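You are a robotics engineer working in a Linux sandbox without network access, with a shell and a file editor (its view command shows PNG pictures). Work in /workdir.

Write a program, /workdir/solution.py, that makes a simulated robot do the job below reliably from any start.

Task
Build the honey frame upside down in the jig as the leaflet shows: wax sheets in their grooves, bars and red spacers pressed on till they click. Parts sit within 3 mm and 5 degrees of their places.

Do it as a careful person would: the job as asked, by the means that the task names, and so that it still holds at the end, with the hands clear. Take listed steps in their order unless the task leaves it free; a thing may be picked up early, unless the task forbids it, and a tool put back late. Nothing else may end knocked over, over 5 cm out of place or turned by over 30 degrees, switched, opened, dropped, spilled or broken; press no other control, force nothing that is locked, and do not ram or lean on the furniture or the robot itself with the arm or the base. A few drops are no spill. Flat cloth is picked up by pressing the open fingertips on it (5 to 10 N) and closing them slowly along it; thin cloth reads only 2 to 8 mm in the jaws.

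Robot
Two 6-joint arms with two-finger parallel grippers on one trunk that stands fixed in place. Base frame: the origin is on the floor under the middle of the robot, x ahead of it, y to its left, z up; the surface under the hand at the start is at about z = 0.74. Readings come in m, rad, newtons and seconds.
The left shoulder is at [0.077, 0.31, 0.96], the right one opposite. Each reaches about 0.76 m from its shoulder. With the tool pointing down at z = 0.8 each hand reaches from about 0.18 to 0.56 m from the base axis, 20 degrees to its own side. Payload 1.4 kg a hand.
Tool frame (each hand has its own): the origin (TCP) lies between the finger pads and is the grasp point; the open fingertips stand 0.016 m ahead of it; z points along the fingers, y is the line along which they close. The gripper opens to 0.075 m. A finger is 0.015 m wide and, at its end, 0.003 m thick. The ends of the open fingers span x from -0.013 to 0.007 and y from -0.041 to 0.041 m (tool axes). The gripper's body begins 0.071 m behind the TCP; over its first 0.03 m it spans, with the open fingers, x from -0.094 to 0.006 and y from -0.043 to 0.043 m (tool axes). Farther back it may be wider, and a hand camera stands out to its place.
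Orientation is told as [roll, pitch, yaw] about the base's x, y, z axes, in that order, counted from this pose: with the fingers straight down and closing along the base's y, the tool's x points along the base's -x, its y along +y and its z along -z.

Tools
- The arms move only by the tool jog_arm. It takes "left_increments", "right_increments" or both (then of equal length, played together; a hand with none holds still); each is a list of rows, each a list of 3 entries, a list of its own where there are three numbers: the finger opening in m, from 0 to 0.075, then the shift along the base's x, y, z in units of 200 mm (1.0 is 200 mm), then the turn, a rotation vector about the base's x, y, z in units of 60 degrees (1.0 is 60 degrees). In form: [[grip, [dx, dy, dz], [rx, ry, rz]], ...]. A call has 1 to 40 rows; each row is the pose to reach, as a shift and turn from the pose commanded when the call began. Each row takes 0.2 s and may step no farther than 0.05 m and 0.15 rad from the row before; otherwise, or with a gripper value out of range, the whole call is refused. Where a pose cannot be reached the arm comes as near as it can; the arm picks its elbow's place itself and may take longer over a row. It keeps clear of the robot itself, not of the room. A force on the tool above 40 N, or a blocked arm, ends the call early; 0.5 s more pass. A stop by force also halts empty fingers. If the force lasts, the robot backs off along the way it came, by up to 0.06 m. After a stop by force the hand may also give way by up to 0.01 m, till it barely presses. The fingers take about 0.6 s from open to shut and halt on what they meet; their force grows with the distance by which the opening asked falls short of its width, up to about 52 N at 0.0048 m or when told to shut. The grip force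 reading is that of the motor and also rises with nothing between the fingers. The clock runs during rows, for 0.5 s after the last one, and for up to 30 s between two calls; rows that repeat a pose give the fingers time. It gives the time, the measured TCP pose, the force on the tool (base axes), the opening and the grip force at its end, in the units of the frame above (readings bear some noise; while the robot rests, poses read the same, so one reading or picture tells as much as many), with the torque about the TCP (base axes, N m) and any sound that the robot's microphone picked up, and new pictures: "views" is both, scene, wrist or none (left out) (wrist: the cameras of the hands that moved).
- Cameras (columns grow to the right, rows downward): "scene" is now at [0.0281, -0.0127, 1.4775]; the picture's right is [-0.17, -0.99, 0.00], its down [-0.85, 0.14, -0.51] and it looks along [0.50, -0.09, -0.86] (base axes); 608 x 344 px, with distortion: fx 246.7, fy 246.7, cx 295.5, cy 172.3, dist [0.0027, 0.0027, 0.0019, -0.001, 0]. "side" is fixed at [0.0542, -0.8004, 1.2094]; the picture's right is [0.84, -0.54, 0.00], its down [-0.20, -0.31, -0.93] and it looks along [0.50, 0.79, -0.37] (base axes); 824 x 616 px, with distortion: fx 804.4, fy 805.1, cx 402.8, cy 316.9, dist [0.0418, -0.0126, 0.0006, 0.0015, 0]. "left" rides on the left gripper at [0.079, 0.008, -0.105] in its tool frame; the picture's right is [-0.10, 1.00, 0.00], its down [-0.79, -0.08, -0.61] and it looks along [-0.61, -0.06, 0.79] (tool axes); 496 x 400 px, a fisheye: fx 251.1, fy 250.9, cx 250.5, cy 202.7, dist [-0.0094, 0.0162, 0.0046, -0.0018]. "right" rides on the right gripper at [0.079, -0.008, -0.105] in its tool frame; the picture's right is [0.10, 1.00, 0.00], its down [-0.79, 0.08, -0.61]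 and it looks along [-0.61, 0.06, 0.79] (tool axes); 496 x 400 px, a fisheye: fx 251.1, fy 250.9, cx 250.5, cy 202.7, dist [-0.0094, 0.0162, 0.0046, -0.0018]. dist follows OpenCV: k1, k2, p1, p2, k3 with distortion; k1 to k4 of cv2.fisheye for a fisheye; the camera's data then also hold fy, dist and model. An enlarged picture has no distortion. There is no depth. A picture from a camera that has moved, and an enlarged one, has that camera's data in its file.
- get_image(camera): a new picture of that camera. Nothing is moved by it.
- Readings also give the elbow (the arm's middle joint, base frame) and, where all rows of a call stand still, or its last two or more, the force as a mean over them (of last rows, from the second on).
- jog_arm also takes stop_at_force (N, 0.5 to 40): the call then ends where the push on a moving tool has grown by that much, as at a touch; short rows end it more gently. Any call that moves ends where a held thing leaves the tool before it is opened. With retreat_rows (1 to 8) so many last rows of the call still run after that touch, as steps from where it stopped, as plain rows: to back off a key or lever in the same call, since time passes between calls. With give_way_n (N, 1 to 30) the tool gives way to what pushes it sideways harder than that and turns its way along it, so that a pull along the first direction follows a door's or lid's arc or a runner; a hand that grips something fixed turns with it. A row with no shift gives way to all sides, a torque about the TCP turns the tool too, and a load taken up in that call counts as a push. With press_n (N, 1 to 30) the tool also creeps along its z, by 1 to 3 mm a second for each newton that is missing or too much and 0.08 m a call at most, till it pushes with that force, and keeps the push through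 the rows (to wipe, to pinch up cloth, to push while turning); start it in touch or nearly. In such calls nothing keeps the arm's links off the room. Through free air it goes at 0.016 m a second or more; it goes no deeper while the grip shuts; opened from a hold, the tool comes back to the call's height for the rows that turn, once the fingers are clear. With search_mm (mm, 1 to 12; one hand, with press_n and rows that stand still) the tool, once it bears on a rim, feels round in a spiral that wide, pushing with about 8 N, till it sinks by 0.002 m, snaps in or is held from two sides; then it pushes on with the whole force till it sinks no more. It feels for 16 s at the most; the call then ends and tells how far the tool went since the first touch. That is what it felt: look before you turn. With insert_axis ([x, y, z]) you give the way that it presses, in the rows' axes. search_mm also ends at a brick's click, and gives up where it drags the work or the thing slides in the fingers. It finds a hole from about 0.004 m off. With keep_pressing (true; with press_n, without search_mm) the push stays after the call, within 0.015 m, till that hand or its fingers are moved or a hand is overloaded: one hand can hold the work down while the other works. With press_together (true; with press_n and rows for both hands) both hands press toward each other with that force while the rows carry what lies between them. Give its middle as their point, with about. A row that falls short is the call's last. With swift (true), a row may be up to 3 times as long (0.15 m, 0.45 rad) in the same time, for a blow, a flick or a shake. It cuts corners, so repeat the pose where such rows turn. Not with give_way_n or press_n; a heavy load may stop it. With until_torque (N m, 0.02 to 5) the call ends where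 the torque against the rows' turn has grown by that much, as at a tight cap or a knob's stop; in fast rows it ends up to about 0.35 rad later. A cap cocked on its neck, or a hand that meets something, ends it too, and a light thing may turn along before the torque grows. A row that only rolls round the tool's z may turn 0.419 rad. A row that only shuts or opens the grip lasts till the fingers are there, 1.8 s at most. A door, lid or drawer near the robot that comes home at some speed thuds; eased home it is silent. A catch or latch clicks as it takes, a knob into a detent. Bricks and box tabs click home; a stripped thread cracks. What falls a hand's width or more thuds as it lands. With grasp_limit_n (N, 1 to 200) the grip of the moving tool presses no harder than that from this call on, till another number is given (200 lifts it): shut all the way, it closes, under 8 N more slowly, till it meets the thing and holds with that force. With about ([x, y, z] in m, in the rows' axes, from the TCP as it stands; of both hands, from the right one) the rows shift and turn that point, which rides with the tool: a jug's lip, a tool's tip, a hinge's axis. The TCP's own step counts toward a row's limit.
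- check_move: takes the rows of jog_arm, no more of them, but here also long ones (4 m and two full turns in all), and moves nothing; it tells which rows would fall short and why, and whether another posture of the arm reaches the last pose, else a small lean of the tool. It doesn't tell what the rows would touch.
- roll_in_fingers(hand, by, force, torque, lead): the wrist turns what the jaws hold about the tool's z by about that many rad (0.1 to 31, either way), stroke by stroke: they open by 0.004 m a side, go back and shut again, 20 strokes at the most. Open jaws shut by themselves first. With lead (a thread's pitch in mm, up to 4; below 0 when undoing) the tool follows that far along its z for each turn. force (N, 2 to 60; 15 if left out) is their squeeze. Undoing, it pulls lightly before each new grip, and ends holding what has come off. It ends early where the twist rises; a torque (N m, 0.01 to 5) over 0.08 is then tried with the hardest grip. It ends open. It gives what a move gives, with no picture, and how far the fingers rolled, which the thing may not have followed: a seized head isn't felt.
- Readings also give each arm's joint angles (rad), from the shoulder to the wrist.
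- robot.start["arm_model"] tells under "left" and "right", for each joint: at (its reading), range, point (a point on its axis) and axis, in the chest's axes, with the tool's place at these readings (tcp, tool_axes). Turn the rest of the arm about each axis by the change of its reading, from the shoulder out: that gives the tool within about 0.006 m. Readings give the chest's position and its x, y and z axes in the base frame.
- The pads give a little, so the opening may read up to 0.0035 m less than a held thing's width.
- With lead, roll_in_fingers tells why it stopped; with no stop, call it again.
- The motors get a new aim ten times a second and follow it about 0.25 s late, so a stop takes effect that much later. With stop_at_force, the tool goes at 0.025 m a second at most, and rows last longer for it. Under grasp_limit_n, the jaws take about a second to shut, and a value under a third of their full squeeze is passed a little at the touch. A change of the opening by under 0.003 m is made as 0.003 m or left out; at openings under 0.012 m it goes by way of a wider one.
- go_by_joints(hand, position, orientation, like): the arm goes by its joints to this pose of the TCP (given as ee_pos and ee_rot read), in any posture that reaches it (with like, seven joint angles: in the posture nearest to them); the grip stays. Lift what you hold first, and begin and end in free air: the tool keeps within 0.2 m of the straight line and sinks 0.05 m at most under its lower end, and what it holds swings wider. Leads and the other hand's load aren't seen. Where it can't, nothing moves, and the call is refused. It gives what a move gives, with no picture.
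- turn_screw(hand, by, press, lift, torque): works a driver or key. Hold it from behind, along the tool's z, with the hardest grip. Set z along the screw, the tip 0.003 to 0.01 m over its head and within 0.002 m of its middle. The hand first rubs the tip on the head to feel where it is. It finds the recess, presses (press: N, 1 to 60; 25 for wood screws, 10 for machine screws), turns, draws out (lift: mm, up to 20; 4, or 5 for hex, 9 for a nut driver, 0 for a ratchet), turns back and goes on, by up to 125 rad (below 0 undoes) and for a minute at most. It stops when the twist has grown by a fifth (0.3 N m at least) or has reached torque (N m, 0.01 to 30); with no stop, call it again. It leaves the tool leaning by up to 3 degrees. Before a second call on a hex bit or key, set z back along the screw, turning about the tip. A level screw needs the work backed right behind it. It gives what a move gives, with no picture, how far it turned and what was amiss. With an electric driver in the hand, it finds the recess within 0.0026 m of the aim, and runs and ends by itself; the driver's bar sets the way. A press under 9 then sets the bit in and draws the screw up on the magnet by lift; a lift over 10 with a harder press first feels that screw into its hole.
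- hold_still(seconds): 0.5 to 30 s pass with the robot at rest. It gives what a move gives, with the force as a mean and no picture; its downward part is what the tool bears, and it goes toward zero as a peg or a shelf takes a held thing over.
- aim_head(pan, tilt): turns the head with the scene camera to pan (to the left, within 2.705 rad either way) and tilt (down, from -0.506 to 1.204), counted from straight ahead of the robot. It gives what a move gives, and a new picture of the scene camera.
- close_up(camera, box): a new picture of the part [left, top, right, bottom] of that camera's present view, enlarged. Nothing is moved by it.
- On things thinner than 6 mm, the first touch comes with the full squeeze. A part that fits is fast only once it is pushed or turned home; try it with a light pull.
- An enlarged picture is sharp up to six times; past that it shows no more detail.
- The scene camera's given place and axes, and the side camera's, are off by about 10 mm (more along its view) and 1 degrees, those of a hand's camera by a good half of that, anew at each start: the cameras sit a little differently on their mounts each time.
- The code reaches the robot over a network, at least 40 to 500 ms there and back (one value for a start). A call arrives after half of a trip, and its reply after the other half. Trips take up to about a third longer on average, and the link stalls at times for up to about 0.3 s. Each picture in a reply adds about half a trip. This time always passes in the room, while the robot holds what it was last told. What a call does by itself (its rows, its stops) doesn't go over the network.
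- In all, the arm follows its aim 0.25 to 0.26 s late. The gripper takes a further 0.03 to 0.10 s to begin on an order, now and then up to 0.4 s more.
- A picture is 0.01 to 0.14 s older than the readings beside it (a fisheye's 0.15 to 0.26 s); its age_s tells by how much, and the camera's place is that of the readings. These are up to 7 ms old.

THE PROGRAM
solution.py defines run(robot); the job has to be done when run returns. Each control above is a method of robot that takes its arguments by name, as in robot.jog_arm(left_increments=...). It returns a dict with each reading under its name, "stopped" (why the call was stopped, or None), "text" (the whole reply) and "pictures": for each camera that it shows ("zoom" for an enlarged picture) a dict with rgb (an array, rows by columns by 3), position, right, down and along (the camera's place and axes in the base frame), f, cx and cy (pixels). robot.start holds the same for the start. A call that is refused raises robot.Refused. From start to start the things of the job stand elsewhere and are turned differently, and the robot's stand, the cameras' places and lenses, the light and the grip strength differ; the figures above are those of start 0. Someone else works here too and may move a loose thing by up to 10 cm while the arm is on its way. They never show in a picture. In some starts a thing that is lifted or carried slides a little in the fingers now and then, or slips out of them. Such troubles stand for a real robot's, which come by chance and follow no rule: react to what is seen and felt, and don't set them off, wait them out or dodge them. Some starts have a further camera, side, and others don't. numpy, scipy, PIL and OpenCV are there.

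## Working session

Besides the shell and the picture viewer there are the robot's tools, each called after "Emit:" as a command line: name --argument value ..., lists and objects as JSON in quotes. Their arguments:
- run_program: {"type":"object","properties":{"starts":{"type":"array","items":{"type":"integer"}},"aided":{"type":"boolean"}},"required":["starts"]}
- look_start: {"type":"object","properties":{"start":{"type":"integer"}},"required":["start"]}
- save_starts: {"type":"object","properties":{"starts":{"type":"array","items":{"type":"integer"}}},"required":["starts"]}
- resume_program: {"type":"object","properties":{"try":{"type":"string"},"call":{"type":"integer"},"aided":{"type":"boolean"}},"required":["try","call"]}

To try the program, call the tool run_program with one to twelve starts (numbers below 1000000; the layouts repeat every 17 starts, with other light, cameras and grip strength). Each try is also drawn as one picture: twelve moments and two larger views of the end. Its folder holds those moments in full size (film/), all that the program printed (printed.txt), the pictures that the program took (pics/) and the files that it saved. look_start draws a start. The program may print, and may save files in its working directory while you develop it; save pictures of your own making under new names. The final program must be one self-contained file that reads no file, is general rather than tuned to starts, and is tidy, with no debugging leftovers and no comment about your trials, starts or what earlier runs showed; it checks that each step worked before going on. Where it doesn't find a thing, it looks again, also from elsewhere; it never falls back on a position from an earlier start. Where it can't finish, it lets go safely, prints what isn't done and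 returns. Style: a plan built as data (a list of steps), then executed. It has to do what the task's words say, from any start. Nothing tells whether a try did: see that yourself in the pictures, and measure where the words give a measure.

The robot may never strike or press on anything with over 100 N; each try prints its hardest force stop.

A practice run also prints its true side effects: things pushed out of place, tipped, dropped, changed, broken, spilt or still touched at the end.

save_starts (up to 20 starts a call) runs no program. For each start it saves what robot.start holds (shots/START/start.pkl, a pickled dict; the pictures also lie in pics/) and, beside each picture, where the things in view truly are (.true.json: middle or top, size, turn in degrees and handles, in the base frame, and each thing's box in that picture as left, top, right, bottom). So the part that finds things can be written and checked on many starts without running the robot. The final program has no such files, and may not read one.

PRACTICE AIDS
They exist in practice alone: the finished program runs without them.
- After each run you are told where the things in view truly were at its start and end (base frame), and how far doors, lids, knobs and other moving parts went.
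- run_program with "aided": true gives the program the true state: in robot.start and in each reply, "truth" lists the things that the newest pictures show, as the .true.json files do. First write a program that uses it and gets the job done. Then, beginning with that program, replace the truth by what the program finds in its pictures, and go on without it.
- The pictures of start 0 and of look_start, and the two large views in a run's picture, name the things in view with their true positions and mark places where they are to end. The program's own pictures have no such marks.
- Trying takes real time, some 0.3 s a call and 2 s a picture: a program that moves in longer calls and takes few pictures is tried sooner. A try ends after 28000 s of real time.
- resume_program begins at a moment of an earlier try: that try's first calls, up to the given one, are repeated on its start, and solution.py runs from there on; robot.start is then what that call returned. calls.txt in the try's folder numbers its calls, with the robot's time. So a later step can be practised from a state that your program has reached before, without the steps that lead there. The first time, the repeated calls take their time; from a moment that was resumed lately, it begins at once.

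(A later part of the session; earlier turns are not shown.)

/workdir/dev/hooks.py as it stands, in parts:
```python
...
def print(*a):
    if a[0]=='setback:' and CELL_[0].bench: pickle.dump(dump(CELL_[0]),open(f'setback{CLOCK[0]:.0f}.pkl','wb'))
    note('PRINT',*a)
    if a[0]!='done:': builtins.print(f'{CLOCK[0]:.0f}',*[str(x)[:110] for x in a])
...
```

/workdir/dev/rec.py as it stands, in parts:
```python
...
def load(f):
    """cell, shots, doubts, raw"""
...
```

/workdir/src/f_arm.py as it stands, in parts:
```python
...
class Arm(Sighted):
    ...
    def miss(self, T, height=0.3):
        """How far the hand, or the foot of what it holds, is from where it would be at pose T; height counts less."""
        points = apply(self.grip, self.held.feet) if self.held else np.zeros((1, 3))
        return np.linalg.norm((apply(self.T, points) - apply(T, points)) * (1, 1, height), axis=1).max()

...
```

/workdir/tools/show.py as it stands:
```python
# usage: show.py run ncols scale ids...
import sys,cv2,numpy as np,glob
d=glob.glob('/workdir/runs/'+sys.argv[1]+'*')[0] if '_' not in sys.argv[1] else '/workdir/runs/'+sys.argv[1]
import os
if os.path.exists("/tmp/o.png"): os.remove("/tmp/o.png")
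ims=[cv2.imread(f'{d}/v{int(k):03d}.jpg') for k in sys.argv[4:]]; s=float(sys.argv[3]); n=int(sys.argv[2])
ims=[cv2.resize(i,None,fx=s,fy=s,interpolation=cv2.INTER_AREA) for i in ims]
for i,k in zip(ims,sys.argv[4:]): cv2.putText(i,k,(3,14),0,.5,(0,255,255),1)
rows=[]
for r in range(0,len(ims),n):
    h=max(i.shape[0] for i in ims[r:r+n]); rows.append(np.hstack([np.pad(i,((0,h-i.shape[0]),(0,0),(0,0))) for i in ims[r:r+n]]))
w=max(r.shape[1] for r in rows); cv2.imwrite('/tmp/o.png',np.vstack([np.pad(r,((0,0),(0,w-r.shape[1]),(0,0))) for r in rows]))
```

Emit:
run_program --starts '[6,10,15,3,11,12,4,8]' --aided true

```text
start 6: the program ran to its end; ended at 1177 s after 507 calls; force stops 0; side effects: cf spacer1 is still touched; picture: runs/025_start6/film.png
truly, at the start (base frame, m): grooved top bar middle [0.682, 0.025, 0.748], turned 91.0 degrees; wax foundation sheet middle [0.451, -0.385, 0.804], turned -90.0 degrees; wax foundation sheet middle [0.509, -0.385, 0.804], turned -90.0 degrees; side bar middle [0.54, 0.355, 0.816], turned -90.0 degrees; side bar middle [0.54, 0.305, 0.816], turned -90.0 degrees; side bar middle [0.54, 0.255, 0.816], turned -90.0 degrees; thin bottom bar middle [0.632, -0.05, 0.745], turned -89.0 degrees; frame spacer middle [0.577, 0.169, 0.747], turned 157.0 degrees; frame spacer middle [0.395, 0.005, 0.747], turned -5.0 degrees
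truly, at the end (base frame, m): grooved top bar middle [0.465, -0.03, 0.768], turned 90.0 degrees; wax foundation sheet middle [0.465, 0.056, 0.83], turned 90.0 degrees; wax foundation sheet middle [0.465, -0.118, 0.83], turned 90.0 degrees; side bar middle [0.465, 0.143, 0.83], turned -89.0 degrees; side bar middle [0.465, -0.03, 0.83], turned -90.0 degrees; side bar middle [0.465, -0.204, 0.83], turned -90.0 degrees; thin bottom bar middle [0.465, -0.03, 0.895], turned -90.0 degrees; frame spacer middle [0.241, -0.42, 0.982], turned 148.0 degrees; frame spacer middle [0.465, 0.16, 0.768], turned -88.0 degrees
934 setback: the spacer cannot be brought there as it is held
1019 setback: the spacer does not go in
1097 setback: the spacer does not go in
1168 setback: the spacer does not go in
1177 NOT DONE: press on the right spacer

start 10: the program ran to its end; ended at 1095 s after 453 calls; force stops 0; side effects: none; picture: runs/025_start10/film.png
truly, at the start (base frame, m): grooved top bar middle [0.343, -0.098, 0.748], turned 94.0 degrees; wax foundation sheet middle [0.451, -0.435, 0.804], turned -90.0 degrees; wax foundation sheet middle [0.509, -0.435, 0.804], turned -90.0 degrees; side bar middle [0.54, 0.305, 0.816], turned -90.0 degrees; side bar middle [0.54, 0.255, 0.816], turned -90.0 degrees; side bar middle [0.54, 0.205, 0.816], turned -90.0 degrees; thin bottom bar middle [0.555, -0.092, 0.745], turned -86.0 degrees; frame spacer middle [0.581, 0.114, 0.747], turned 82.0 degrees; frame spacer middle [0.637, 0.159, 0.747], turned -156.0 degrees; honey frame leaflet middle [0.784, -0.177, 0.873], turned -84.0 degrees
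truly, at the end (base frame, m): grooved top bar middle [0.465, -0.08, 0.768], turned 90.0 degrees; wax foundation sheet middle [0.464, 0.006, 0.83], turned 90.0 degrees; wax foundation sheet middle [0.464, -0.167, 0.83], turned 90.0 degrees; side bar middle [0.464, 0.094, 0.83], turned 91.0 degrees; side bar middle [0.465, -0.08, 0.83], turned -90.0 degrees; side bar middle [0.465, -0.253, 0.83], turned -89.0 degrees; thin bottom bar middle [0.465, -0.08, 0.895], turned -90.0 degrees; frame spacer middle [0.464, 0.111, 0.768], turned 92.0 degrees; frame spacer middle [0.465, -0.27, 0.768], turned 89.0 degrees

start 15: the program ran to its end; ended at 1258 s after 449 calls; force stops 0; side effects: none; picture: runs/025_start15/film.png
truly, at the start (base frame, m): grooved top bar middle [0.542, 0.034, 0.748], turned -87.0 degrees; wax foundation sheet middle [0.451, -0.285, 0.804], turned -90.0 degrees; wax foundation sheet middle [0.509, -0.285, 0.804], turned -90.0 degrees; side bar middle [0.54, 0.455, 0.816], turned -90.0 degrees; side bar middle [0.54, 0.405, 0.816], turned -90.0 degrees; side bar middle [0.54, 0.355, 0.816], turned -90.0 degrees; thin bottom bar middle [0.605, 0.07, 0.755], turned -90.0 degrees; frame spacer middle [0.655, 0.323, 0.747], turned -36.0 degrees; frame spacer middle [0.322, 0.105, 0.747], turned -118.0 degrees
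truly, at the end (base frame, m): grooved top bar middle [0.465, 0.071, 0.768], turned -90.0 degrees; wax foundation sheet middle [0.465, 0.158, 0.83], turned -90.0 degrees; wax foundation sheet middle [0.465, -0.015, 0.83], turned -90.0 degrees; side bar middle [0.465, 0.244, 0.83], turned -90.0 degrees; side bar middle [0.465, 0.071, 0.83], turned -90.0 degrees; side bar middle [0.465, -0.103, 0.83], turned -90.0 degrees; thin bottom bar middle [0.465, 0.071, 0.895], turned -90.0 degrees; frame spacer middle [0.465, -0.12, 0.768], turned -91.0 degrees; frame spacer middle [0.465, 0.261, 0.768], turned 91.0 degrees
873 setback: the spacer has been moved
906 setback: the spacer has been moved

start 3: the program ran to its end; ended at 1056 s after 384 calls; force stops 0; side effects: cf spacer1 is still touched; picture: runs/025_start3/film.png
truly, at the start (base frame, m): grooved top bar middle [0.557, -0.016, 0.748], turned -89.0 degrees; wax foundation sheet middle [0.451, -0.385, 0.804], turned -90.0 degrees; wax foundation sheet middle [0.509, -0.385, 0.804], turned -90.0 degrees; side bar middle [0.54, 0.355, 0.816], turned -90.0 degrees; side bar middle [0.54, 0.305, 0.816], turned -90.0 degrees; side bar middle [0.54, 0.255, 0.816], turned -90.0 degrees; thin bottom bar middle [0.606, -0.028, 0.755], turned -90.0 degrees; frame spacer middle [0.708, 0.239, 0.747], turned 55.0 degrees; frame spacer middle [0.524, 0.411, 0.747], turned -75.0 degrees
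truly, at the end (base frame, m): grooved top bar middle [0.465, -0.03, 0.768], turned -90.0 degrees; wax foundation sheet middle [0.465, 0.056, 0.83], turned 90.0 degrees; wax foundation sheet middle [0.465, -0.118, 0.83], turned 90.0 degrees; side bar middle [0.465, 0.143, 0.83], turned -89.0 degrees; side bar middle [0.465, -0.03, 0.83], turned -90.0 degrees; side bar middle [0.465, -0.204, 0.83], turned -89.0 degrees; thin bottom bar middle [0.465, -0.03, 0.895], turned -90.0 degrees; frame spacer middle [0.242, 0.421, 0.991], turned 121.0 degrees; frame spacer middle [0.465, 0.16, 0.768], turned -90.0 degrees
934 setback: the spacer cannot be brought there as it is held
950 setback: no hand can bring the spacer to its place
983 setback: no hand can bring the spacer to its place
1016 setback: no hand can bring the spacer to its place
1056 NOT DONE: press on the right spacer

start 11: the program ran to its end; ended at 2129 s after 863 calls; force stops 0; side effects: none; picture: runs/025_start11/film.png
truly, at the start (base frame, m): grooved top bar middle [0.564, -0.143, 0.748], turned -91.0 degrees; wax foundation sheet middle [0.451, -0.485, 0.804], turned -90.0 degrees; wax foundation sheet middle [0.509, -0.485, 0.804], turned -90.0 degrees; side bar middle [0.54, 0.255, 0.816], turned -90.0 degrees; side bar middle [0.54, 0.205, 0.816], turned -90.0 degrees; side bar middle [0.54, 0.155, 0.816], turned -90.0 degrees; thin bottom bar middle [0.605, -0.13, 0.755], turned -90.0 degrees; frame spacer middle [0.372, 0.227, 0.747], turned -88.0 degrees; frame spacer middle [0.619, 0.088, 0.747], turned -113.0 degrees
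truly, at the end (base frame, m): grooved top bar middle [0.465, -0.13, 0.768], turned -90.0 degrees; wax foundation sheet middle [0.465, -0.044, 0.83], turned 90.0 degrees; wax foundation sheet middle [0.465, -0.216, 0.83], turned 90.0 degrees; side bar middle [0.464, 0.043, 0.83], turned -90.0 degrees; side bar middle [0.465, -0.13, 0.83], turned -90.0 degrees; side bar middle [0.466, -0.304, 0.83], turned -89.0 degrees; thin bottom bar middle [0.465, -0.13, 0.895], turned -90.0 degrees; frame spacer middle [0.464, 0.061, 0.769], turned -90.0 degrees; frame spacer middle [0.466, -0.321, 0.768], turned 89.0 degrees
422 setback: the side bar is not seen where it should be
1678 setback: the spacer has been moved

start 12: the program ran to its end; ended at 1241 s after 476 calls; force stops 0; side effects: none; picture: runs/025_start12/film.png
truly, at the start (base frame, m): grooved top bar middle [0.554, -0.047, 0.748], turned -92.0 degrees; wax foundation sheet middle [0.451, -0.385, 0.804], turned -90.0 degrees; wax foundation sheet middle [0.509, -0.385, 0.804], turned -90.0 degrees; side bar middle [0.54, 0.355, 0.816], turned -90.0 degrees; side bar middle [0.54, 0.305, 0.816], turned -90.0 degrees; side bar middle [0.54, 0.255, 0.816], turned -90.0 degrees; thin bottom bar middle [0.605, -0.029, 0.755], turned -90.0 degrees; frame spacer middle [0.605, 0.353, 0.747], turned 30.0 degrees; frame spacer middle [0.393, -0.042, 0.747], turned 34.0 degrees
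truly, at the end (base frame, m): grooved top bar middle [0.465, -0.03, 0.768], turned -90.0 degrees; wax foundation sheet middle [0.464, 0.058, 0.83], turned 90.0 degrees; wax foundation sheet middle [0.465, -0.116, 0.83], turned 90.0 degrees; side bar middle [0.465, 0.144, 0.83], turned -89.0 degrees; side bar middle [0.465, -0.03, 0.83], turned -90.0 degrees; side bar middle [0.465, -0.203, 0.83], turned -90.0 degrees; thin bottom bar middle [0.465, -0.03, 0.895], turned -90.0 degrees; frame spacer middle [0.465, -0.22, 0.768], turned 90.0 degrees; frame spacer middle [0.465, 0.161, 0.768], turned -89.0 degrees
910 setback: the hand does not get to the spacer
989 setback: the hand does not get to the spacer
1060 setback: the hand does not get to the spacer

start 4: the program ran to its end; ended at 1168 s after 469 calls; force stops 0; side effects: none; picture: runs/025_start4/film.png
truly, at the start (base frame, m): grooved top bar middle [0.528, -0.006, 0.748], turned -90.0 degrees; wax foundation sheet middle [0.451, -0.385, 0.804], turned -90.0 degrees; wax foundation sheet middle [0.509, -0.385, 0.804], turned -90.0 degrees; side bar middle [0.54, 0.355, 0.816], turned -90.0 degrees; side bar middle [0.54, 0.305, 0.816], turned -90.0 degrees; side bar middle [0.54, 0.255, 0.816], turned -90.0 degrees; thin bottom bar middle [0.607, -0.049, 0.755], turned -92.0 degrees; frame spacer middle [0.262, 0.22, 0.747], turned -15.0 degrees; frame spacer middle [0.333, 0.132, 0.747], turned -41.0 degrees
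truly, at the end (base frame, m): grooved top bar middle [0.466, -0.03, 0.77], turned -90.0 degrees; wax foundation sheet middle [0.481, 0.058, 0.831], turned 90.0 degrees; wax foundation sheet middle [0.481, -0.117, 0.831], turned 90.0 degrees; side bar middle [0.48, 0.144, 0.831], turned -89.0 degrees; side bar middle [0.48, -0.03, 0.831], turned -90.0 degrees; side bar middle [0.48, -0.203, 0.831], turned -90.0 degrees; thin bottom bar middle [0.494, -0.03, 0.894], turned -90.0 degrees; frame spacer middle [0.467, 0.161, 0.771], turned 90.0 degrees; frame spacer middle [0.332, 0.131, 0.747], turned -43.0 degrees
450 setback: the side bar does not go in
1046 setback: the hand does not get to the spacer
1108 setback: the hand does not get to the spacer
1157 setback: the hand does not get to the spacer
1167 NOT DONE: press on the right spacer

start 8: the program ran to its end; ended at 559 s after 270 calls; force stops 0; side effects: cf top is still touched; picture: runs/025_start8/film.png
truly, at the start (base frame, m): grooved top bar middle [0.376, -0.073, 0.748], turned -92.0 degrees; wax foundation sheet middle [0.451, -0.335, 0.804], turned -90.0 degrees; wax foundation sheet middle [0.509, -0.335, 0.804], turned -90.0 degrees; side bar middle [0.54, 0.405, 0.816], turned -90.0 degrees; side bar middle [0.54, 0.355, 0.816], turned -90.0 degrees; side bar middle [0.54, 0.305, 0.816], turned -90.0 degrees; thin bottom bar middle [0.566, 0.007, 0.745], turned -97.0 degrees; frame spacer middle [0.693, 0.333, 0.747], turned -156.0 degrees; frame spacer middle [0.405, 0.312, 0.747], turned 56.0 degrees
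truly, at the end (base frame, m): grooved top bar middle [0.258, 0.433, 0.974], turned 33.0 degrees; wax foundation sheet middle [0.451, -0.335, 0.804], turned -90.0 degrees; wax foundation sheet middle [0.509, -0.335, 0.804], turned -90.0 degrees; side bar middle [0.54, 0.405, 0.816], turned -90.0 degrees; side bar middle [0.54, 0.355, 0.816], turned -90.0 degrees; side bar middle [0.54, 0.305, 0.816], turned -90.0 degrees; thin bottom bar middle [0.566, 0.007, 0.745], turned -97.0 degrees; frame spacer middle [0.693, 0.333, 0.747], turned -156.0 degrees; frame spacer middle [0.405, 0.312, 0.747], turned 56.0 degrees
239 setback: the top bar does not go in
355 setback: the top bar does not go in
499 setback: the top bar does not go in
539 setback: the top bar is not seen where it should be
559 NOT DONE: lay the top bar in the jig, groove up
559 NOT DONE: press on the right side bar
559 NOT DONE: press on the middle side bar
559 NOT DONE: press on the left side bar
559 NOT DONE: slide the left wax sheet into its grooves
559 NOT DONE: slide the right wax sheet into its grooves
559 NOT DONE: press on the bottom bar
559 NOT DONE: press on the left spacer
559 NOT DONE: press on the right spacer
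```

```bash
cd /workdir; cat > tools/L.sh <<'E'
#!/bin/bash
# L.sh run start t0 t1
awk -v a=$3 -v b=$4 '$1+0>=a && $1+0<=b' /workdir/runs/$1_start$2/log.txt | sed -E 's/\[-0\. -0\. -0\.\]//; s/ +/ /g; s/-0\. /0 /g; s/\. / /g; s/\.\]/]/g' | cut -c1-${5:-190}
E
chmod +x tools/L.sh; tools/L.sh 025 8 0 150 | grep -vE "travel|lens" | head -42
```

```text
 0.0 layout 8
 3.8 jaws l 75 w75.0 F[-3.1 -0.3 -1.4] 0.1
 5.5 jaws l 20 w20.5 F[-2.7 -0.6 -1.4] 0.1
 13.2 jaws r 75 w75.0 F[3.3 -0.5 0.7] 0.1
 14.9 jaws r 20 w20.5 F[3 -0.7 0.6] 0.1
 17.2 v003 bench 0.77 [459.9 12.2 740 0 0 -0.9]
 17.2 find top bar [-88.8 -92.1 0.1 0 -0.1 -1.6] TRUE [-89 -93 8] yaw -92.0 tilt 0 est [-88.8 -92.1 8.1]
 17.2 find bottom bar [100.2 -12.1 2.3 -1.2 -0.4 -7.8] TRUE [101 -13 5] yaw -97.0 tilt 0 est [100.2 -12 7.2]
 17.2 find spacer [-59.3 293.1 0 0 0 -34.3] TRUE [-60 292 7] yaw 56.0 tilt 0 est [-59.3 293.1 7.4]
 17.2 find spacer [229.5 313.6 0 0 0 -66 ] TRUE [228 313 7] yaw -156.0 tilt 0 est [229.5 313.6 7.4]
 25.1 v004 l:0.81/221 d8.3 | top bar 0.62 0.68/74 [-89.2 -92.9 0.2 0 0 -1.5] mv0.9 | bottom bar 0.85 0.97/37 [100 -15 1.2 -0.9 -0.5 -7.7] mv3.1 f4 t0.2
 30.4 v005 l:0.73/142 d1.9 | top bar 0.79 0.99/16 [-89.4 -92.8 0.3 0 0 -1.5] mv0.3 | bottom bar 0.81 0.96/22 [99.9 -12.2 2.1 -1.1 -0.6 -7.5] mv2.9 f4 t0.2
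 41.2 v006 r:0.74/194 d13.8 | top bar 0.54 0.57/94 [-89 -92.5 0.6 0.1 0.1 -1.4] mv0.6 | bottom bar 0.63 0.70/40 [99.1 -12.9 2.8 -0.8 -0.8 -7.3] mv1.3 f6 t0.2
 46.2 v007 r:0.71/135 d9.4 | top bar 0.74 0.78/75 [-88.6 -93.6 1.5 -0.2 0 -1.5] mv1.5 | bottom bar 0.81 0.98/19 [97.1 -11.8 -1.6 -0.7 -0.9 -7.4] mv4.9 f4 t0.2
 54.6 ##### top bar SEAT [0 0 20 0 0 0] l0.12@[0,25,9] w22 t25 k0 t0.2
 62.0 v008 l:0.91/96 d4.2 s:0.79/49 d1.5 | top bar 0.71 0.74/171 [-89.5 -92.1 1.2 -0.2 0 -1.5] mv1.8 f4 t0.3
 66.4 steady l [-1.1 -0.7 -2.4 0.2 0.1 0 ] miss1.5 w44.3 F[-2.7 2.2 0.2] 4s
 68.3 slide l [-0.1 0.7 1.8 0.1 0.1 0.1] miss0.9 w44.3 F[0.3 -0.2 1.9]
 75.5 steady l [0.4 -0.6 1 0 0 0.2] miss0.8 w44.3 F[-1.7 1.5 -0.3] 7s
 78.8 slide l [1.6 -4 0.7 -0.5 -0.3 0 ] miss4.4 w36.3 F[3.1 -2.5 6.9]
 81.6 slide l [1.7 -2.6 0.5 -0.8 -0.1 -0.1] miss3.1 w30.4 F[1.3 0.2 2.4]
 83.2 jaws l 0 w21.7 F[1.7 -2.4 3.1] 34.2
 83.2 == grasp done TRUE [-90 -93 8] yaw -92.0 tilt 0 est [-89.5 -92.1 9.2]
 85.6 slide l [-3.7 2.1 -2.5 0.4 0.4 -0.2] miss5.1 w21.7 F[-3.5 3.8 -1.9]
 85.6 v009 l:0.94/123 d0.8 s:0.85/49 d0.5 | top bar 0.72 0.77/150 [-93.3 -88.1 17.6 0.3 0.6 -1.4] mv2.0 f4 t0.3
 85.6 == lift done TRUE [-93 -89 25] yaw -91.0 tilt 0 est [-93.2 -88.2 25.6]
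 98.4 v010 r:0.87/171 d5.0 l:0.58/81 d21.5 s:0.66/43 d4.2 | top bar 0.31 0.64/175 [-0.5 -17.8 50.4 0.4 2 -0.2] mv19.3 f9 t0.7
 110.3 steady l [-0.6 3.9 -0.1 0 -0.5 0 ] miss4.0 w21.7 F[3 -1.5 -0.7] 12s
 110.3 v011 r:0.74/118 d0.3 l:0.53/93 d4.2 s:0.44/59 d0.8 | top bar 0.33 0.58/234 [-1.9 0.4 33.8 -0.4 -1.1 -0.4] mv4.0 f9 t0.7
 122.2 steady l [-0.9 2.3 1 0.3 0.1 0.1] miss2.8 w21.7 F[-3 1.3 0 ] 12s
 124.6 part [0 1.5 26.4 0.3 0 0 ] w21.7 F[0.3 0.4 -0.8]
 127.0 part [0.6 2.2 25 0.4 -0.3 0.1] w21.7 F[-2.5 0.9 2.8]
 129.2 part [0.5 1.3 25.1 0.3 -0.2 -0.1] [0 0 -1.2] w21.7 F[-5.1 2.7 2.3]
 131.4 part [0.9 2.6 24.7 0.4 -0.2 0 ] [0 0 -2.4] w21.7 F[-2.4 0.7 6.4]
 133.4 part [0.9 1.1 38.8 0.1 -0.2 0.2] w21.7 F[3.1 -2.1 -1.8]
 133.4 v012 r:0.77/132 d1.7 l:0.59/71 d3.9 s:0.63/47 d0.5 | top bar 0.41 0.59/206 [1.7 -1.6 37.7 1.2 -1.3 0 ] mv3.0 f7 t0.6
 145.3 steady l [-0.8 1.2 -1.4 0.2 0.2 0.1] miss1.9 w21.7 F[0.7 -0.6 -2.4] 12s
 145.3 v013 r:0.75/117 d0.7 l:0.59/86 d2.2 s:0.65/48 d0.7 | top bar 0.35 0.55/207 [-0.5 -1.3 33.6 0.1 0.2 0.2] mv2.6 f7 t0.6
```

```bash
cd /workdir && python3 tools/show.py 025_start8 1 0.7 10 13; cat > /tmp/t.py <<'E'
import pickle,numpy as np
for n in (10,11,12,13,14,15):
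    d=pickle.load(open(f'runs/025_start8/v{n:03d}.pkl','rb'))
    print(n,[(np.round((np.array(t['centre'])-(.465,.02,.74))*1e3).tolist(),t['yaw'],t['tilt']) for t in d['truth'] if t['name'] in('grooved top bar',)])
E
python3 /tmp/t.py; tools/L.sh 025 8 86 99 | grep travel
```

```text
10 [([-2.0, -2.0, 59.0], -90.0, 1)]
11 [([-3.0, 15.0, 42.0], -90.0, 2)]
12 [([1.0, 13.0, 46.0], -90.0, 1)]
13 [([-2.0, 15.0, 42.0], -90.0, 1)]
14 [([-2.0, 13.0, 46.0], -90.0, 2)]
15 [([-1.0, 15.0, 41.0], -90.0, 2)]
 89.9 travel l 2 [-0.5 0.88 -0.3 -0.74 -0.38 -1.05] [-4 -16 11 4 14 1] w21.7 F[-6.7 3.6 0.9]
 98.4 travel r 2 [0.53 0.36 1.11 -2.59 0.16 -1.08] [-1 -15 -7 14 -2 6] w20.5 F[0.3 1 2.3]
```

View /tmp/o.png

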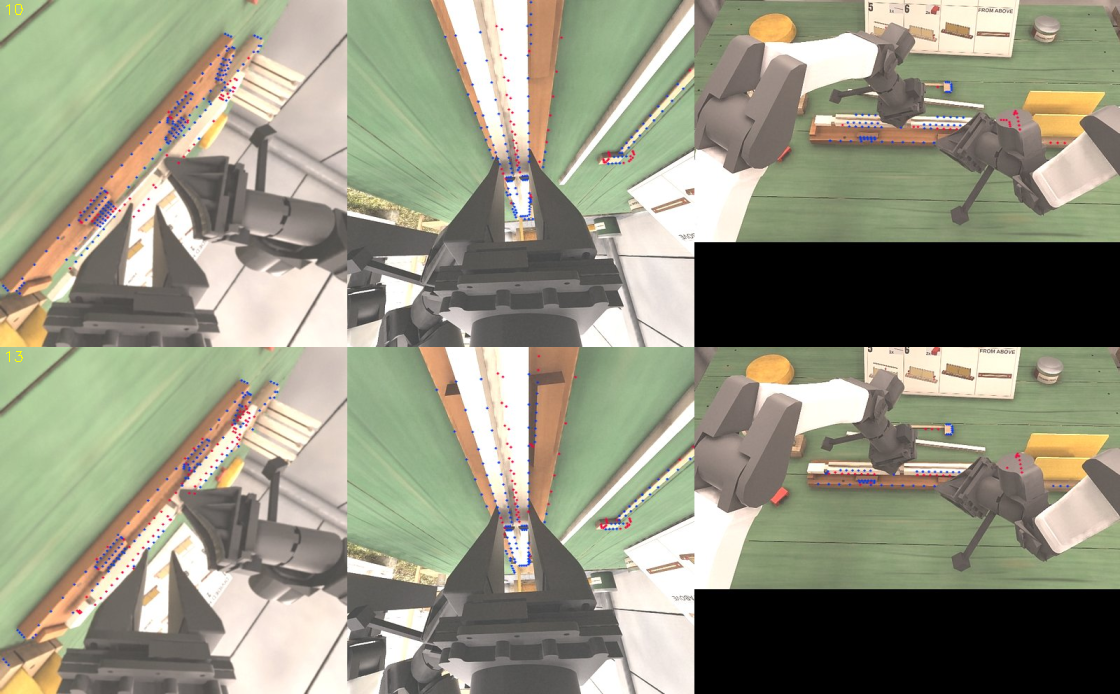

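```bash
cd /workdir && for s in 10 15 3 11 12 4 6; do echo "= $s $(grep -m1 '#####' runs/025_start$s/log.txt | cut -c40-90)"; awk '/#####/{n++} n==1' runs/025_start$s/log.txt | grep -E "steady|slide|jaws . 0" | sed -E 's/ +/ /g; s/-0\. /0 /g; s/\. / /g' | awk '{ if($2=="jaws") printf " <close>"; else printf " %s[%s %s %s]%s", substr($2,1,2), substr($4,2),$5,$6, ($2=="steady"?$NF:"") }'; echo; done
```

```text
= 10  0. 0.] r0.05@[0,-25,8] w22 t0 k0 t0.1
 st[-0.5 -0.9 -0.4]4s sl[-0.3 0.1 -1.1] st[-0.3 0.6 -1.9]4s sl[2.4 2.2 0.8] sl[-0.2 2.9 0.9] <close> sl[0.5 0.6 0.2] st[0.4 0.9 2.1]5s sl[2.1 0.5 1.8]
= 15  0. 0.] l0.07@[0,25,9] w22 t25 k0 t0.1
 st[0.3 -0.2 2.3]6s sl[-2.6 1.5 -0.2] st[3.2 -0.7 2]16s sl[-0.9 1.9 -0.5] sl[-2.8 2 -1.2] <close> sl[-6.7 1.7 -5.2] sl[-6.3 0.4 -9.4] st[-3.2 1.7 -6.6]14s st[-3.2 2.1 -3.9]14s st[-3 0.4 -1.4]14s st[-2.1 0.5 -1.9]14s sl[0.6 -0.6 -0.5]
= 3  0. 0.] r0.13@[0,-40,8] w22 t30 k0 t0.1
 st[-2.4 -0.3 -2.2]5s sl[3.1 0.1 5.3] st[0.7 -0.9 0.7]8s sl[0.7 -2.1 -0.3] sl[-0.4 -2.4 -0.3] <close> sl[-1.3 -1 -6.8] sl[-0.4 -0.6 -5.1] st[-0.2 -2.2 -2.5]13s st[0 -0.2 -1.1]6s sl[3 0.7 1.6]
= 11  0. 0.] r0.06@[0,-25,8] w22 t10 k1 t0.2
 st[0.4 -0.4 3.6]4s sl[-0.5 -0.6 -1.2] st[-0.8 0.3 -3.1]7s sl[-1.8 0.3 -0.7] sl[-1.5 -3.7 -0.9] <close> sl[-1.2 -1.2 -8.9] sl[-1.9 -0.6 -6.5] st[0.1 -0.8 -1.7]12s sl[0.7 2 0.2]
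= 12  0. 0.] r0.11@[0,-25,10] w22 t40 k1 t0.1
 st[0.8 0 1.3]4s sl[-2.2 -1.5 -2] st[-0.7 0.8 0.3]7s sl[0.2 -2.2 -0.4] sl[-0.5 -3 -0.7] <close> sl[-2.9 -0.4 -6.4] sl[-5.2 -1.6 -4.9] st[-1.2 -1.2 1.1]12s st[0 -0.3 0.3]12s sl[1 2.1 4.8]
= 4  0. 0.] l0.38@[0,25,10] w22 t35 k0 t0.3
 st[-2.3 0 -4.4]5s sl[0.8 -0.7 5.1] st[0.2 0.9 1.9]4s sl[1.6 0.4 -0.7] sl[-0.8 0.7 -0.7] <close> sl[0.2 0.9 -2.4] st[-0.7 0.6 -0.8]13s sl[1.9 -0.2 4.4]
= 6  0. 0.] l1.53@[0,140,14] w22 t40 k22 t2.4
 st[-1.7 -0.9 -1.7]4s sl[3.7 1.5 1] st[0.9 0.8 2.5]4s sl[0 1 1.8] sl[-2.5 0.4 0.7] <close> sl[-2.9 1.8 -6.5] sl[-3.6 2.7 -4] st[1 2.7 1.4]12s st[-1.9 1.8 -2.8]11s sl[3.5 -0.7 4.4]
```

```bash
cd /workdir && cat > /tmp/t.py <<'E'
import re,numpy as np,glob
np.set_printoptions(precision=1,suppress=True,linewidth=170)
for s in (3,4,6,10,11,12,15):
  for h in 'lr':
    rows=[]
    for l in open(f'runs/025_start{s}/log.txt'):
        m=re.match(r'\s*(\S+)\s+steady '+h+r' \[(.*?)\] miss(\S+).* (\d+)s$',l)
        if m: rows.append([float(m[1]),*map(float,m[2].split()),float(m[3]),float(m[4])])
    r=np.array(rows); print(s,h,len(r),'mean',r[:,1:4].mean(0),'sd',r[:,1:4].std(0),'miss>2:',(r[:,7]>2).sum(),'>4:',(r[:,7]>4).sum(),'t',r[:,8].mean().round(1))
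E
python3 /tmp/t.py; tools/L.sh 025 12 868 912 | head -30
```

```text
3 l 20 mean [-0.1 -0.4  0.4] sd [0.7 0.7 1.7] miss>2: 1 >4: 0 t 9.2
3 r 14 mean [-0.   0.2 -0.1] sd [1.1 1.  2. ] miss>2: 3 >4: 0 t 7.2
4 l 21 mean [ 0.1 -0.3  0.2] sd [0.8 0.8 1.6] miss>2: 3 >4: 0 t 7.8
4 r 22 mean [1.7 1.6 3.2] sd [5.1 3.9 7.2] miss>2: 6 >4: 4 t 7.3
6 l 24 mean [-0.1 -0.1  0.4] sd [1.2 1.1 1.6] miss>2: 6 >4: 0 t 7.1
6 r 14 mean [-0.4  0.   0.1] sd [1.  0.8 3. ] miss>2: 4 >4: 0 t 6.8
10 l 12 mean [ 0.1  0.1 -0.7] sd [0.8 0.7 2.4] miss>2: 1 >4: 0 t 8.1
10 r 27 mean [-0.  -0.1 -0.2] sd [0.6 0.5 1.6] miss>2: 0 >4: 0 t 6.6
11 l 35 mean [ 0.  -0.1  0.2] sd [0.9 0.7 1.4] miss>2: 3 >4: 0 t 7.6
11 r 51 mean [ 0.   0.  -0.2] sd [0.7 0.6 1.9] miss>2: 3 >4: 0 t 5.8
12 l 24 mean [0.9 0.1 1.4] sd [3.1 0.7 4.9] miss>2: 4 >4: 3 t 7.8
12 r 20 mean [0.3 0.4 0.4] sd [0.7 0.8 1. ] miss>2: 2 >4: 0 t 7.0
15 l 26 mean [-0.5  0.  -0.7] sd [1.4 0.9 2. ] miss>2: 7 >4: 2 t 9.5
15 r 14 mean [-0.1 -0.3  0.2] sd [1.2 0.6 1.7] miss>2: 3 >4: 0 t 8.2
 888.5 travel l 2 [0.11 1.13 -0.73 -0.69 0.11 0.44] [-4 -13 0 9 -6 5] w43.3 F[-2.9 -1 1 ]
 888.5 v052 l:0.85/47 d3.7 s:0.00/0 d0.0 | spacer 0.33 0.40/32 [128.4 386.4 0 0 0 31.7] mv1.4 f5 t0.2
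 892.6 steady l [0 0.6 2.8 0 0 0.1] miss1.0 w43.3 F[-2.5 -0.7 0.5] 4s
 895.0 slide l [1.5 1.2 13.4 0.1 -0.1 0 ] miss4.5 w43.3 F[2.7 0.7 7.5]
 909.5 steady l [9.9 -0.3 14.3 0 -2.3 0.2] miss10.8 w43.3 F[1.8 0.8 1.9] 14s
 909.5 PRINT setback: the hand does not get to the spacer
 910.7 jaws l 42 w43.3 F[1.1 -0.1 2.6] 0.2
```

```bash
cd /workdir && for s in 12 4 15 11 3 6; do echo "= $s"; grep "find spacer" runs/025_start$s/log.txt | sed -E 's/ +/ /g; s/-0\. /0 /g; s/\. / /g' | cut -c1-100; done; echo; tools/L.sh 025 4 1005 1047 | grep -v jaws | tail -9; echo; tools/L.sh 025 15 860 907 | grep -E "spacer" | cut -c1-150; echo;  tools/L.sh 025 11 1665 1690 | grep -E "spacer"| cut -c1-150; echo; tools/L.sh 025 3 900 935 | grep spacer; echo; tools/L.sh 025 6 900 1019 | grep -v travel | cut -c1-150 | head -32
```

```text
= 12
 15.8 find spacer [-70.9 -12.2 0 0 0 -56.1] TRUE [-72 -12 7.] yaw 34.0 tilt 0 est [-70.9 -12.2 7.4]
 15.8 find spacer [129.6 387.2 0 0 0 30.4] TRUE [140 383 7.] yaw 30.0 tilt 0 est [129.6 387.2 7.4]
1072.3 find spacer [172.6 372.3 0 0 0 -58.4] TRUE [172 372 7.] yaw 31.0 tilt 0 est [172.6 372.3 7.4]
= 4
 19.0 find spacer [-202.1 250.3 0 0 0 75.3] TRUE [-203 250 7.] yaw -15.0 tilt 0 est [-202.1 250.3 7.
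 19.0 find spacer [-131.2 162.7 0 0 0 48.5] TRUE [-132 162 7.] yaw -41.0 tilt 0 est [-131.2 162.7 7.
= 15
 22.6 find spacer [192.7 253.2 0 0 0 53.7] TRUE [190 253 7.] yaw -36.0 tilt 0 est [192.7 253.2 7.4]
 22.6 find spacer [-142.7 34.8 0 0 0 -27.9] TRUE [-143 35 7.] yaw -118.0 tilt 0 est [-142.7 34.8 7.4
= 11
 16.1 find spacer [-92.6 357.5 0 0 0 2.1] TRUE [-93 357 7.] yaw -88.0 tilt 0 est [-92.6 357.5 7.4]
 16.1 find spacer [154.8 218.5 0 0 0 -23.3] TRUE [154 218 7.] yaw -113.0 tilt 0 est [154.8 218.5 7.4
= 3
 19.0 find spacer [244.7 269.5 0 0 0 -34.5] TRUE [243 269 7.] yaw 55.0 tilt 0 est [244.7 269.5 7.4]
 19.0 find spacer [60.4 441.5 0 0 0 14.6] TRUE [59 441 7.] yaw -75.0 tilt 0 est [60.4 441.5 7.4]
= 6
 16.2 find spacer [113.2 199.5 0 0 0 66.4] TRUE [112 199 7.] yaw 157.0 tilt 0 est [113.2 199.5 7.4]
 16.2 find spacer [-69.2 35.3 0 0 0 -95.1] TRUE [-70 35 7.] yaw -5.0 tilt 0 est [-69.2 35.3 7.4]

1028.0 steady r [3 2.5 5.8 0.3 -0.7 0 ] miss4.2 w59.3 F[1.8 1.8 0.2] 8s
1030.6 >> the right forearm leant on something, up to 6 N
1030.6 slide r [13.9 11.1 25.3 3.2 -3.5 -0.2] miss19.4 w59.3 F[-0.9 -1.3 4.3]
1034.4 >> the right forearm leant on something, up to 10 N
1038.2 >> the right forearm leant on something, up to 10 N
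1042.0 >> the right forearm leant on something, up to 9 N
1045.8 >> the right forearm leant on something, up to 10 N
1045.8 steady r [17.6 13.3 25.1 3.7 -3.8 -0.4] miss23.3 w59.3 F[-2.6 -2.2 3.1] 15s
1045.8 PRINT setback: the hand does not get to the spacer

 873.3 v047 l:0.99/3 d4.9 s:0.99/9 d0.4 | spacer 0.88 0.94/57 [-143 36 0 0 0 -27.9] mv1.2 f2 t0.1
 873.3 PRINT setback: the spacer has been moved
 896.2 v048 s:0.80/191 d1.3 | spacer 0.75 0.84/34 [191.1 252.6 0 0 0 53.5] mv1.7 f3 t0.1
 896.2 v049 s:0.99/21 d0.4 | spacer 0.83 0.94/31 [-143 35.9 0 0 0 -28.1] mv0.1 f2 t0.0
 896.2 ##### spacer SEAT [0 189.3 20 0 0 0 ] l0.32@[0,0,12] w37 t35 k0 t0.6
 905.6 v050 l:0.58/8 d3.6 s:1.00/9 d0.6 | spacer 0.90 0.96/61 [-143.2 35.8 0 0 0 -28 ] mv0.2 f2 t0.1
 905.6 PRINT setback: the spacer has been moved

1677.5 v077 r:0.72/80 d2.6 s:0.55/80 d12.5 | spacer 0.73 0.82/59 [-88.2 -3.3 0 0 0 -0.5] mv0.1 f8 t0.4
1677.5 PRINT setback: the spacer has been moved

 914.2 v054 l:1.00/3 d2.0 s:0.90/66 d0.2 | spacer 0.74 0.80/54 [243.2 268.7 0 0 0 -35.1] mv1.7 f3 t0.1
 934.5 v055 l:0.00/0 d2.1 s:0.83/28 d0.5 | spacer 0.79 0.90/29 [242.4 266.8 23.9 0.5 0.5 -46.5] mv1.5 f2 t0.1
 934.5 PRINT setback: the spacer cannot be brought there as it is held

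 900.2 jaws l 50 w50.2 F[-0.9 0.9 0.6] 0.0
 902.8 slide l [1.6 -1.4 1.6 -0.2 -0.2 -0.2] miss2.1 w50.2 F[-0.4 -0.1 -1.6]
 902.8 == let_go done TRUE [-88 -61 7] yaw 89.0 tilt 0 est [-88.1 -61.7 9 ]
 902.8 v061 l:0.62/86 d1.6 s:0.48/27 d1.5 | spacer 0.84 0.90/59 [-88 -62.3 0 0 0 -0.4] mv3.1 f3 t0.2
 902.8 ##### spacer SEAT [0 -189.3 20 0 0 0 ] r0.33@[0,0,12] w37 t35 k0 t0.5
 919.9 v062 r:0.43/50 d7.0 s:0.18/51 d2.8 | spacer 0.75 0.79/69 [-87.7 -60.6 0 0 0 -1.1] mv1.7 f4 t0.2
 923.8 steady r [-1.9 1 0 -0.1 -0.1 0 ] miss2.1 w58.7 F[0 -0.7 0.9] 4s
 926.0 slide r [-2.5 -0.9 -1.2 -0.3 0.2 -0.2] miss2.7 w58.7 F[-2.8 -0.1 2.3]
 929.6 steady r [0.3 -0.2 -0.3 -0.4 0.1 -0.1] miss0.3 w58.7 F[-1.3 0.2 0.5] 4s
 931.5 jaws r 0 w36.3 F[-0.6 0.2 0.3] 37.0
 931.5 == grasp done TRUE [-88 -61 8] yaw 89.0 tilt 0 est [-87.7 -60.6 7.4]
 933.9 slide r [-1.6 -0.3 0.6 -0.1 0 0 ] miss1.6 w36.3 F[2.2 0.3 -1.8]
 933.9 v063 r:0.65/84 d7.4 s:0.60/61 d29.2 | spacer 0.75 0.80/59 [-83 -59.2 11.8 -4.9 -14 -1.8] mv11.0 f8 t0.5
 933.9 == lift done TRUE [-90 -61 28] yaw 89.0 tilt 0 est [-84.8 -58.5 18.9]
 933.9 PRINT setback: the spacer cannot be brought there as it is held
 935.7 jaws l 50 w50.2 F[1.9 0.8 1 ] 0.1
 936.9 jaws r 0 w36.3 F[2.2 0.5 -1.8] 37.0
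 936.9 ##### spacer via [-90 -300 0 0 0 0] r0.03@[0,-1,15] w36 t35 k0 t17.1
 969.6 v064 r:0.86/30 d1.7 s:0.00/0 d0.1 | spacer 0.68 0.92/12 [-86 -294 29.8 0.2 -0.4 178 ] mv1.7 f2 t0.1
 973.5 steady r [-0.3 0.9 0.7 0 0.3 0 ] miss1.0 w36.3 F[-1.3 -0.1 0.3] 4s
 973.5 v065 r:0.80/33 d2.4 s:0.00/0 d0.1 | spacer 0.57 0.80/15 [-91.3 -297.4 11.2 -0.4 0.1 -179.9] mv2.5 f2 t0.1
 976.1 part [-89.9 -299.4 5.7 -1.2 -0.3 -179.4] w36.3 F[-0.2 1.9 3.7]
 978.3 part [-89.5 -299.3 5.5 -0.7 0 -179.7] w36.3 F[-0.4 1.6 5.6]
 980.4 part [-89 -299 5.4 -0.8 0 -179.5] [0 0 -1.2] w36.3 F[-0.4 -0.3 9.4]
 982.6 part [-89.4 -299.3 5.2 -0.8 0.1 -179.7] [0 0 -2.4] w36.3 F[-1.6 0.2 10.4]
 984.1 part [-90.5 -301.3 12.7 0.4 -0.2 179.8] w36.3 F[0.2 0.9 -0.9]
 984.1 v066 r:0.83/32 d0.9 s:0.00/0 d0.1 | spacer 0.60 0.82/20 [-91.3 -300.6 16.6 -0.1 -0.6 -179.8] mv4.0 f2 t0.1
 986.8 part [-88.9 -299.7 8.5 0.2 0.4 -179.9] w36.3 F[-0.9 -0.9 3.7]
 989.1 part [-88.3 -300.1 8.2 -0.4 0 -179.9] w36.3 F[-0.6 1.3 7.4]
 991.5 part [-88.3 -298.9 7.8 -0.6 -0.1 -179.8] [0 0 -1.2] w36.3 F[-2.7 -1.1 9.5]
 993.9 part [-88.2 -299.2 7.7 -0.7 -0.1 -179.8] [0 0 -2.4] w36.3 F[0 0 10.8]
 995.4 part [-92.3 -299.9 13.5 0.2 0.1 179.8] w36.3 F[0.5 -0.3 -1.3]
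```

```bash
cd /workdir && python3 tools/show.py 025_start6 2 0.5 62 63 65 66; cp /tmp/o.png /tmp/o1.png;  python3 tools/show.py 025_start12 2 0.5 52; python3 -c "
import cv2,numpy as np
a,b=cv2.imread('/tmp/o1.png'),cv2.imread('/tmp/o.png'); w=max(a.shape[1],b.shape[1])
cv2.imwrite('/tmp/o.png',np.vstack([np.pad(i,((0,0),(0,w-i.shape[1]),(0,0))) for i in (a,b)]))"; tools/L.sh 025 15 860 874 | grep -E "travel|route"; tools/L.sh 025 11 1660 1678 | grep -E "travel|route|#"; tools/L.sh 025 4 985 1025 | grep -E "travel|route|#|>>"; grep -h "leant\|>>" runs/025*/log.txt | sed -E 's/^ *[0-9.]+ +//; s/[0-9.]+/N/g' | sort | uniq -c | sort -rn | cut -c1-200
```

```text
 873.3 travel l 3 [-0.22 0.72 0.38 -0.88 -0.63 1.25] [4 -68 -34 -83 -7 -5] w59.2 F[-2.3 0.4 6.5]
1664.5 travel l 2 [0.59 -0.04 0.22 -0.18 0 0.01] [-10 9 -10 0 12 8] w33.2 F[0 -1.9 -1.5]
1677.5 travel r 4 [0.08 0.6 0.62 -1.3 0.65 -1.68] [1 -44 -23 -32 -12 5] w59.1 F[-2.5 0.5 4.3]
1003.8 >> heard: snap
1011.9 ##### spacer SEAT [0 -189.3 20 0 0 0 ] r0.71@[0,0,12] w37 t25 k0 t0.7
1019.6 travel r 2 [0.79 1.01 -0.34 -0.79 0.46 -1.71] [4 -17 -13 14 -12 8] w59.3 F[-0.1 1.8 2 ]
1024.2 >> the right forearm leant on something, up to 4 N
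     41 >> heard: snap
     28 >> the right forearm leant on something, up to N N
      8 >> the left forearm leant on something, up to N N
      4 >> heard: pop
      2 >> heard: snap, pop
      1 >> left hand out of reach, approached as far as the arm can: row N (row N: the arm would meet the robot's body; short by N m and N rad)
      1 >> left hand out of reach, approached as far as the arm can: row N (row N: the arm would meet the other arm; short by N m and N rad)
      1 >> left hand out of reach, approached as far as the arm can: row N (row N: joint N at its end (N is at the shoulder); short by N m and N rad)
```

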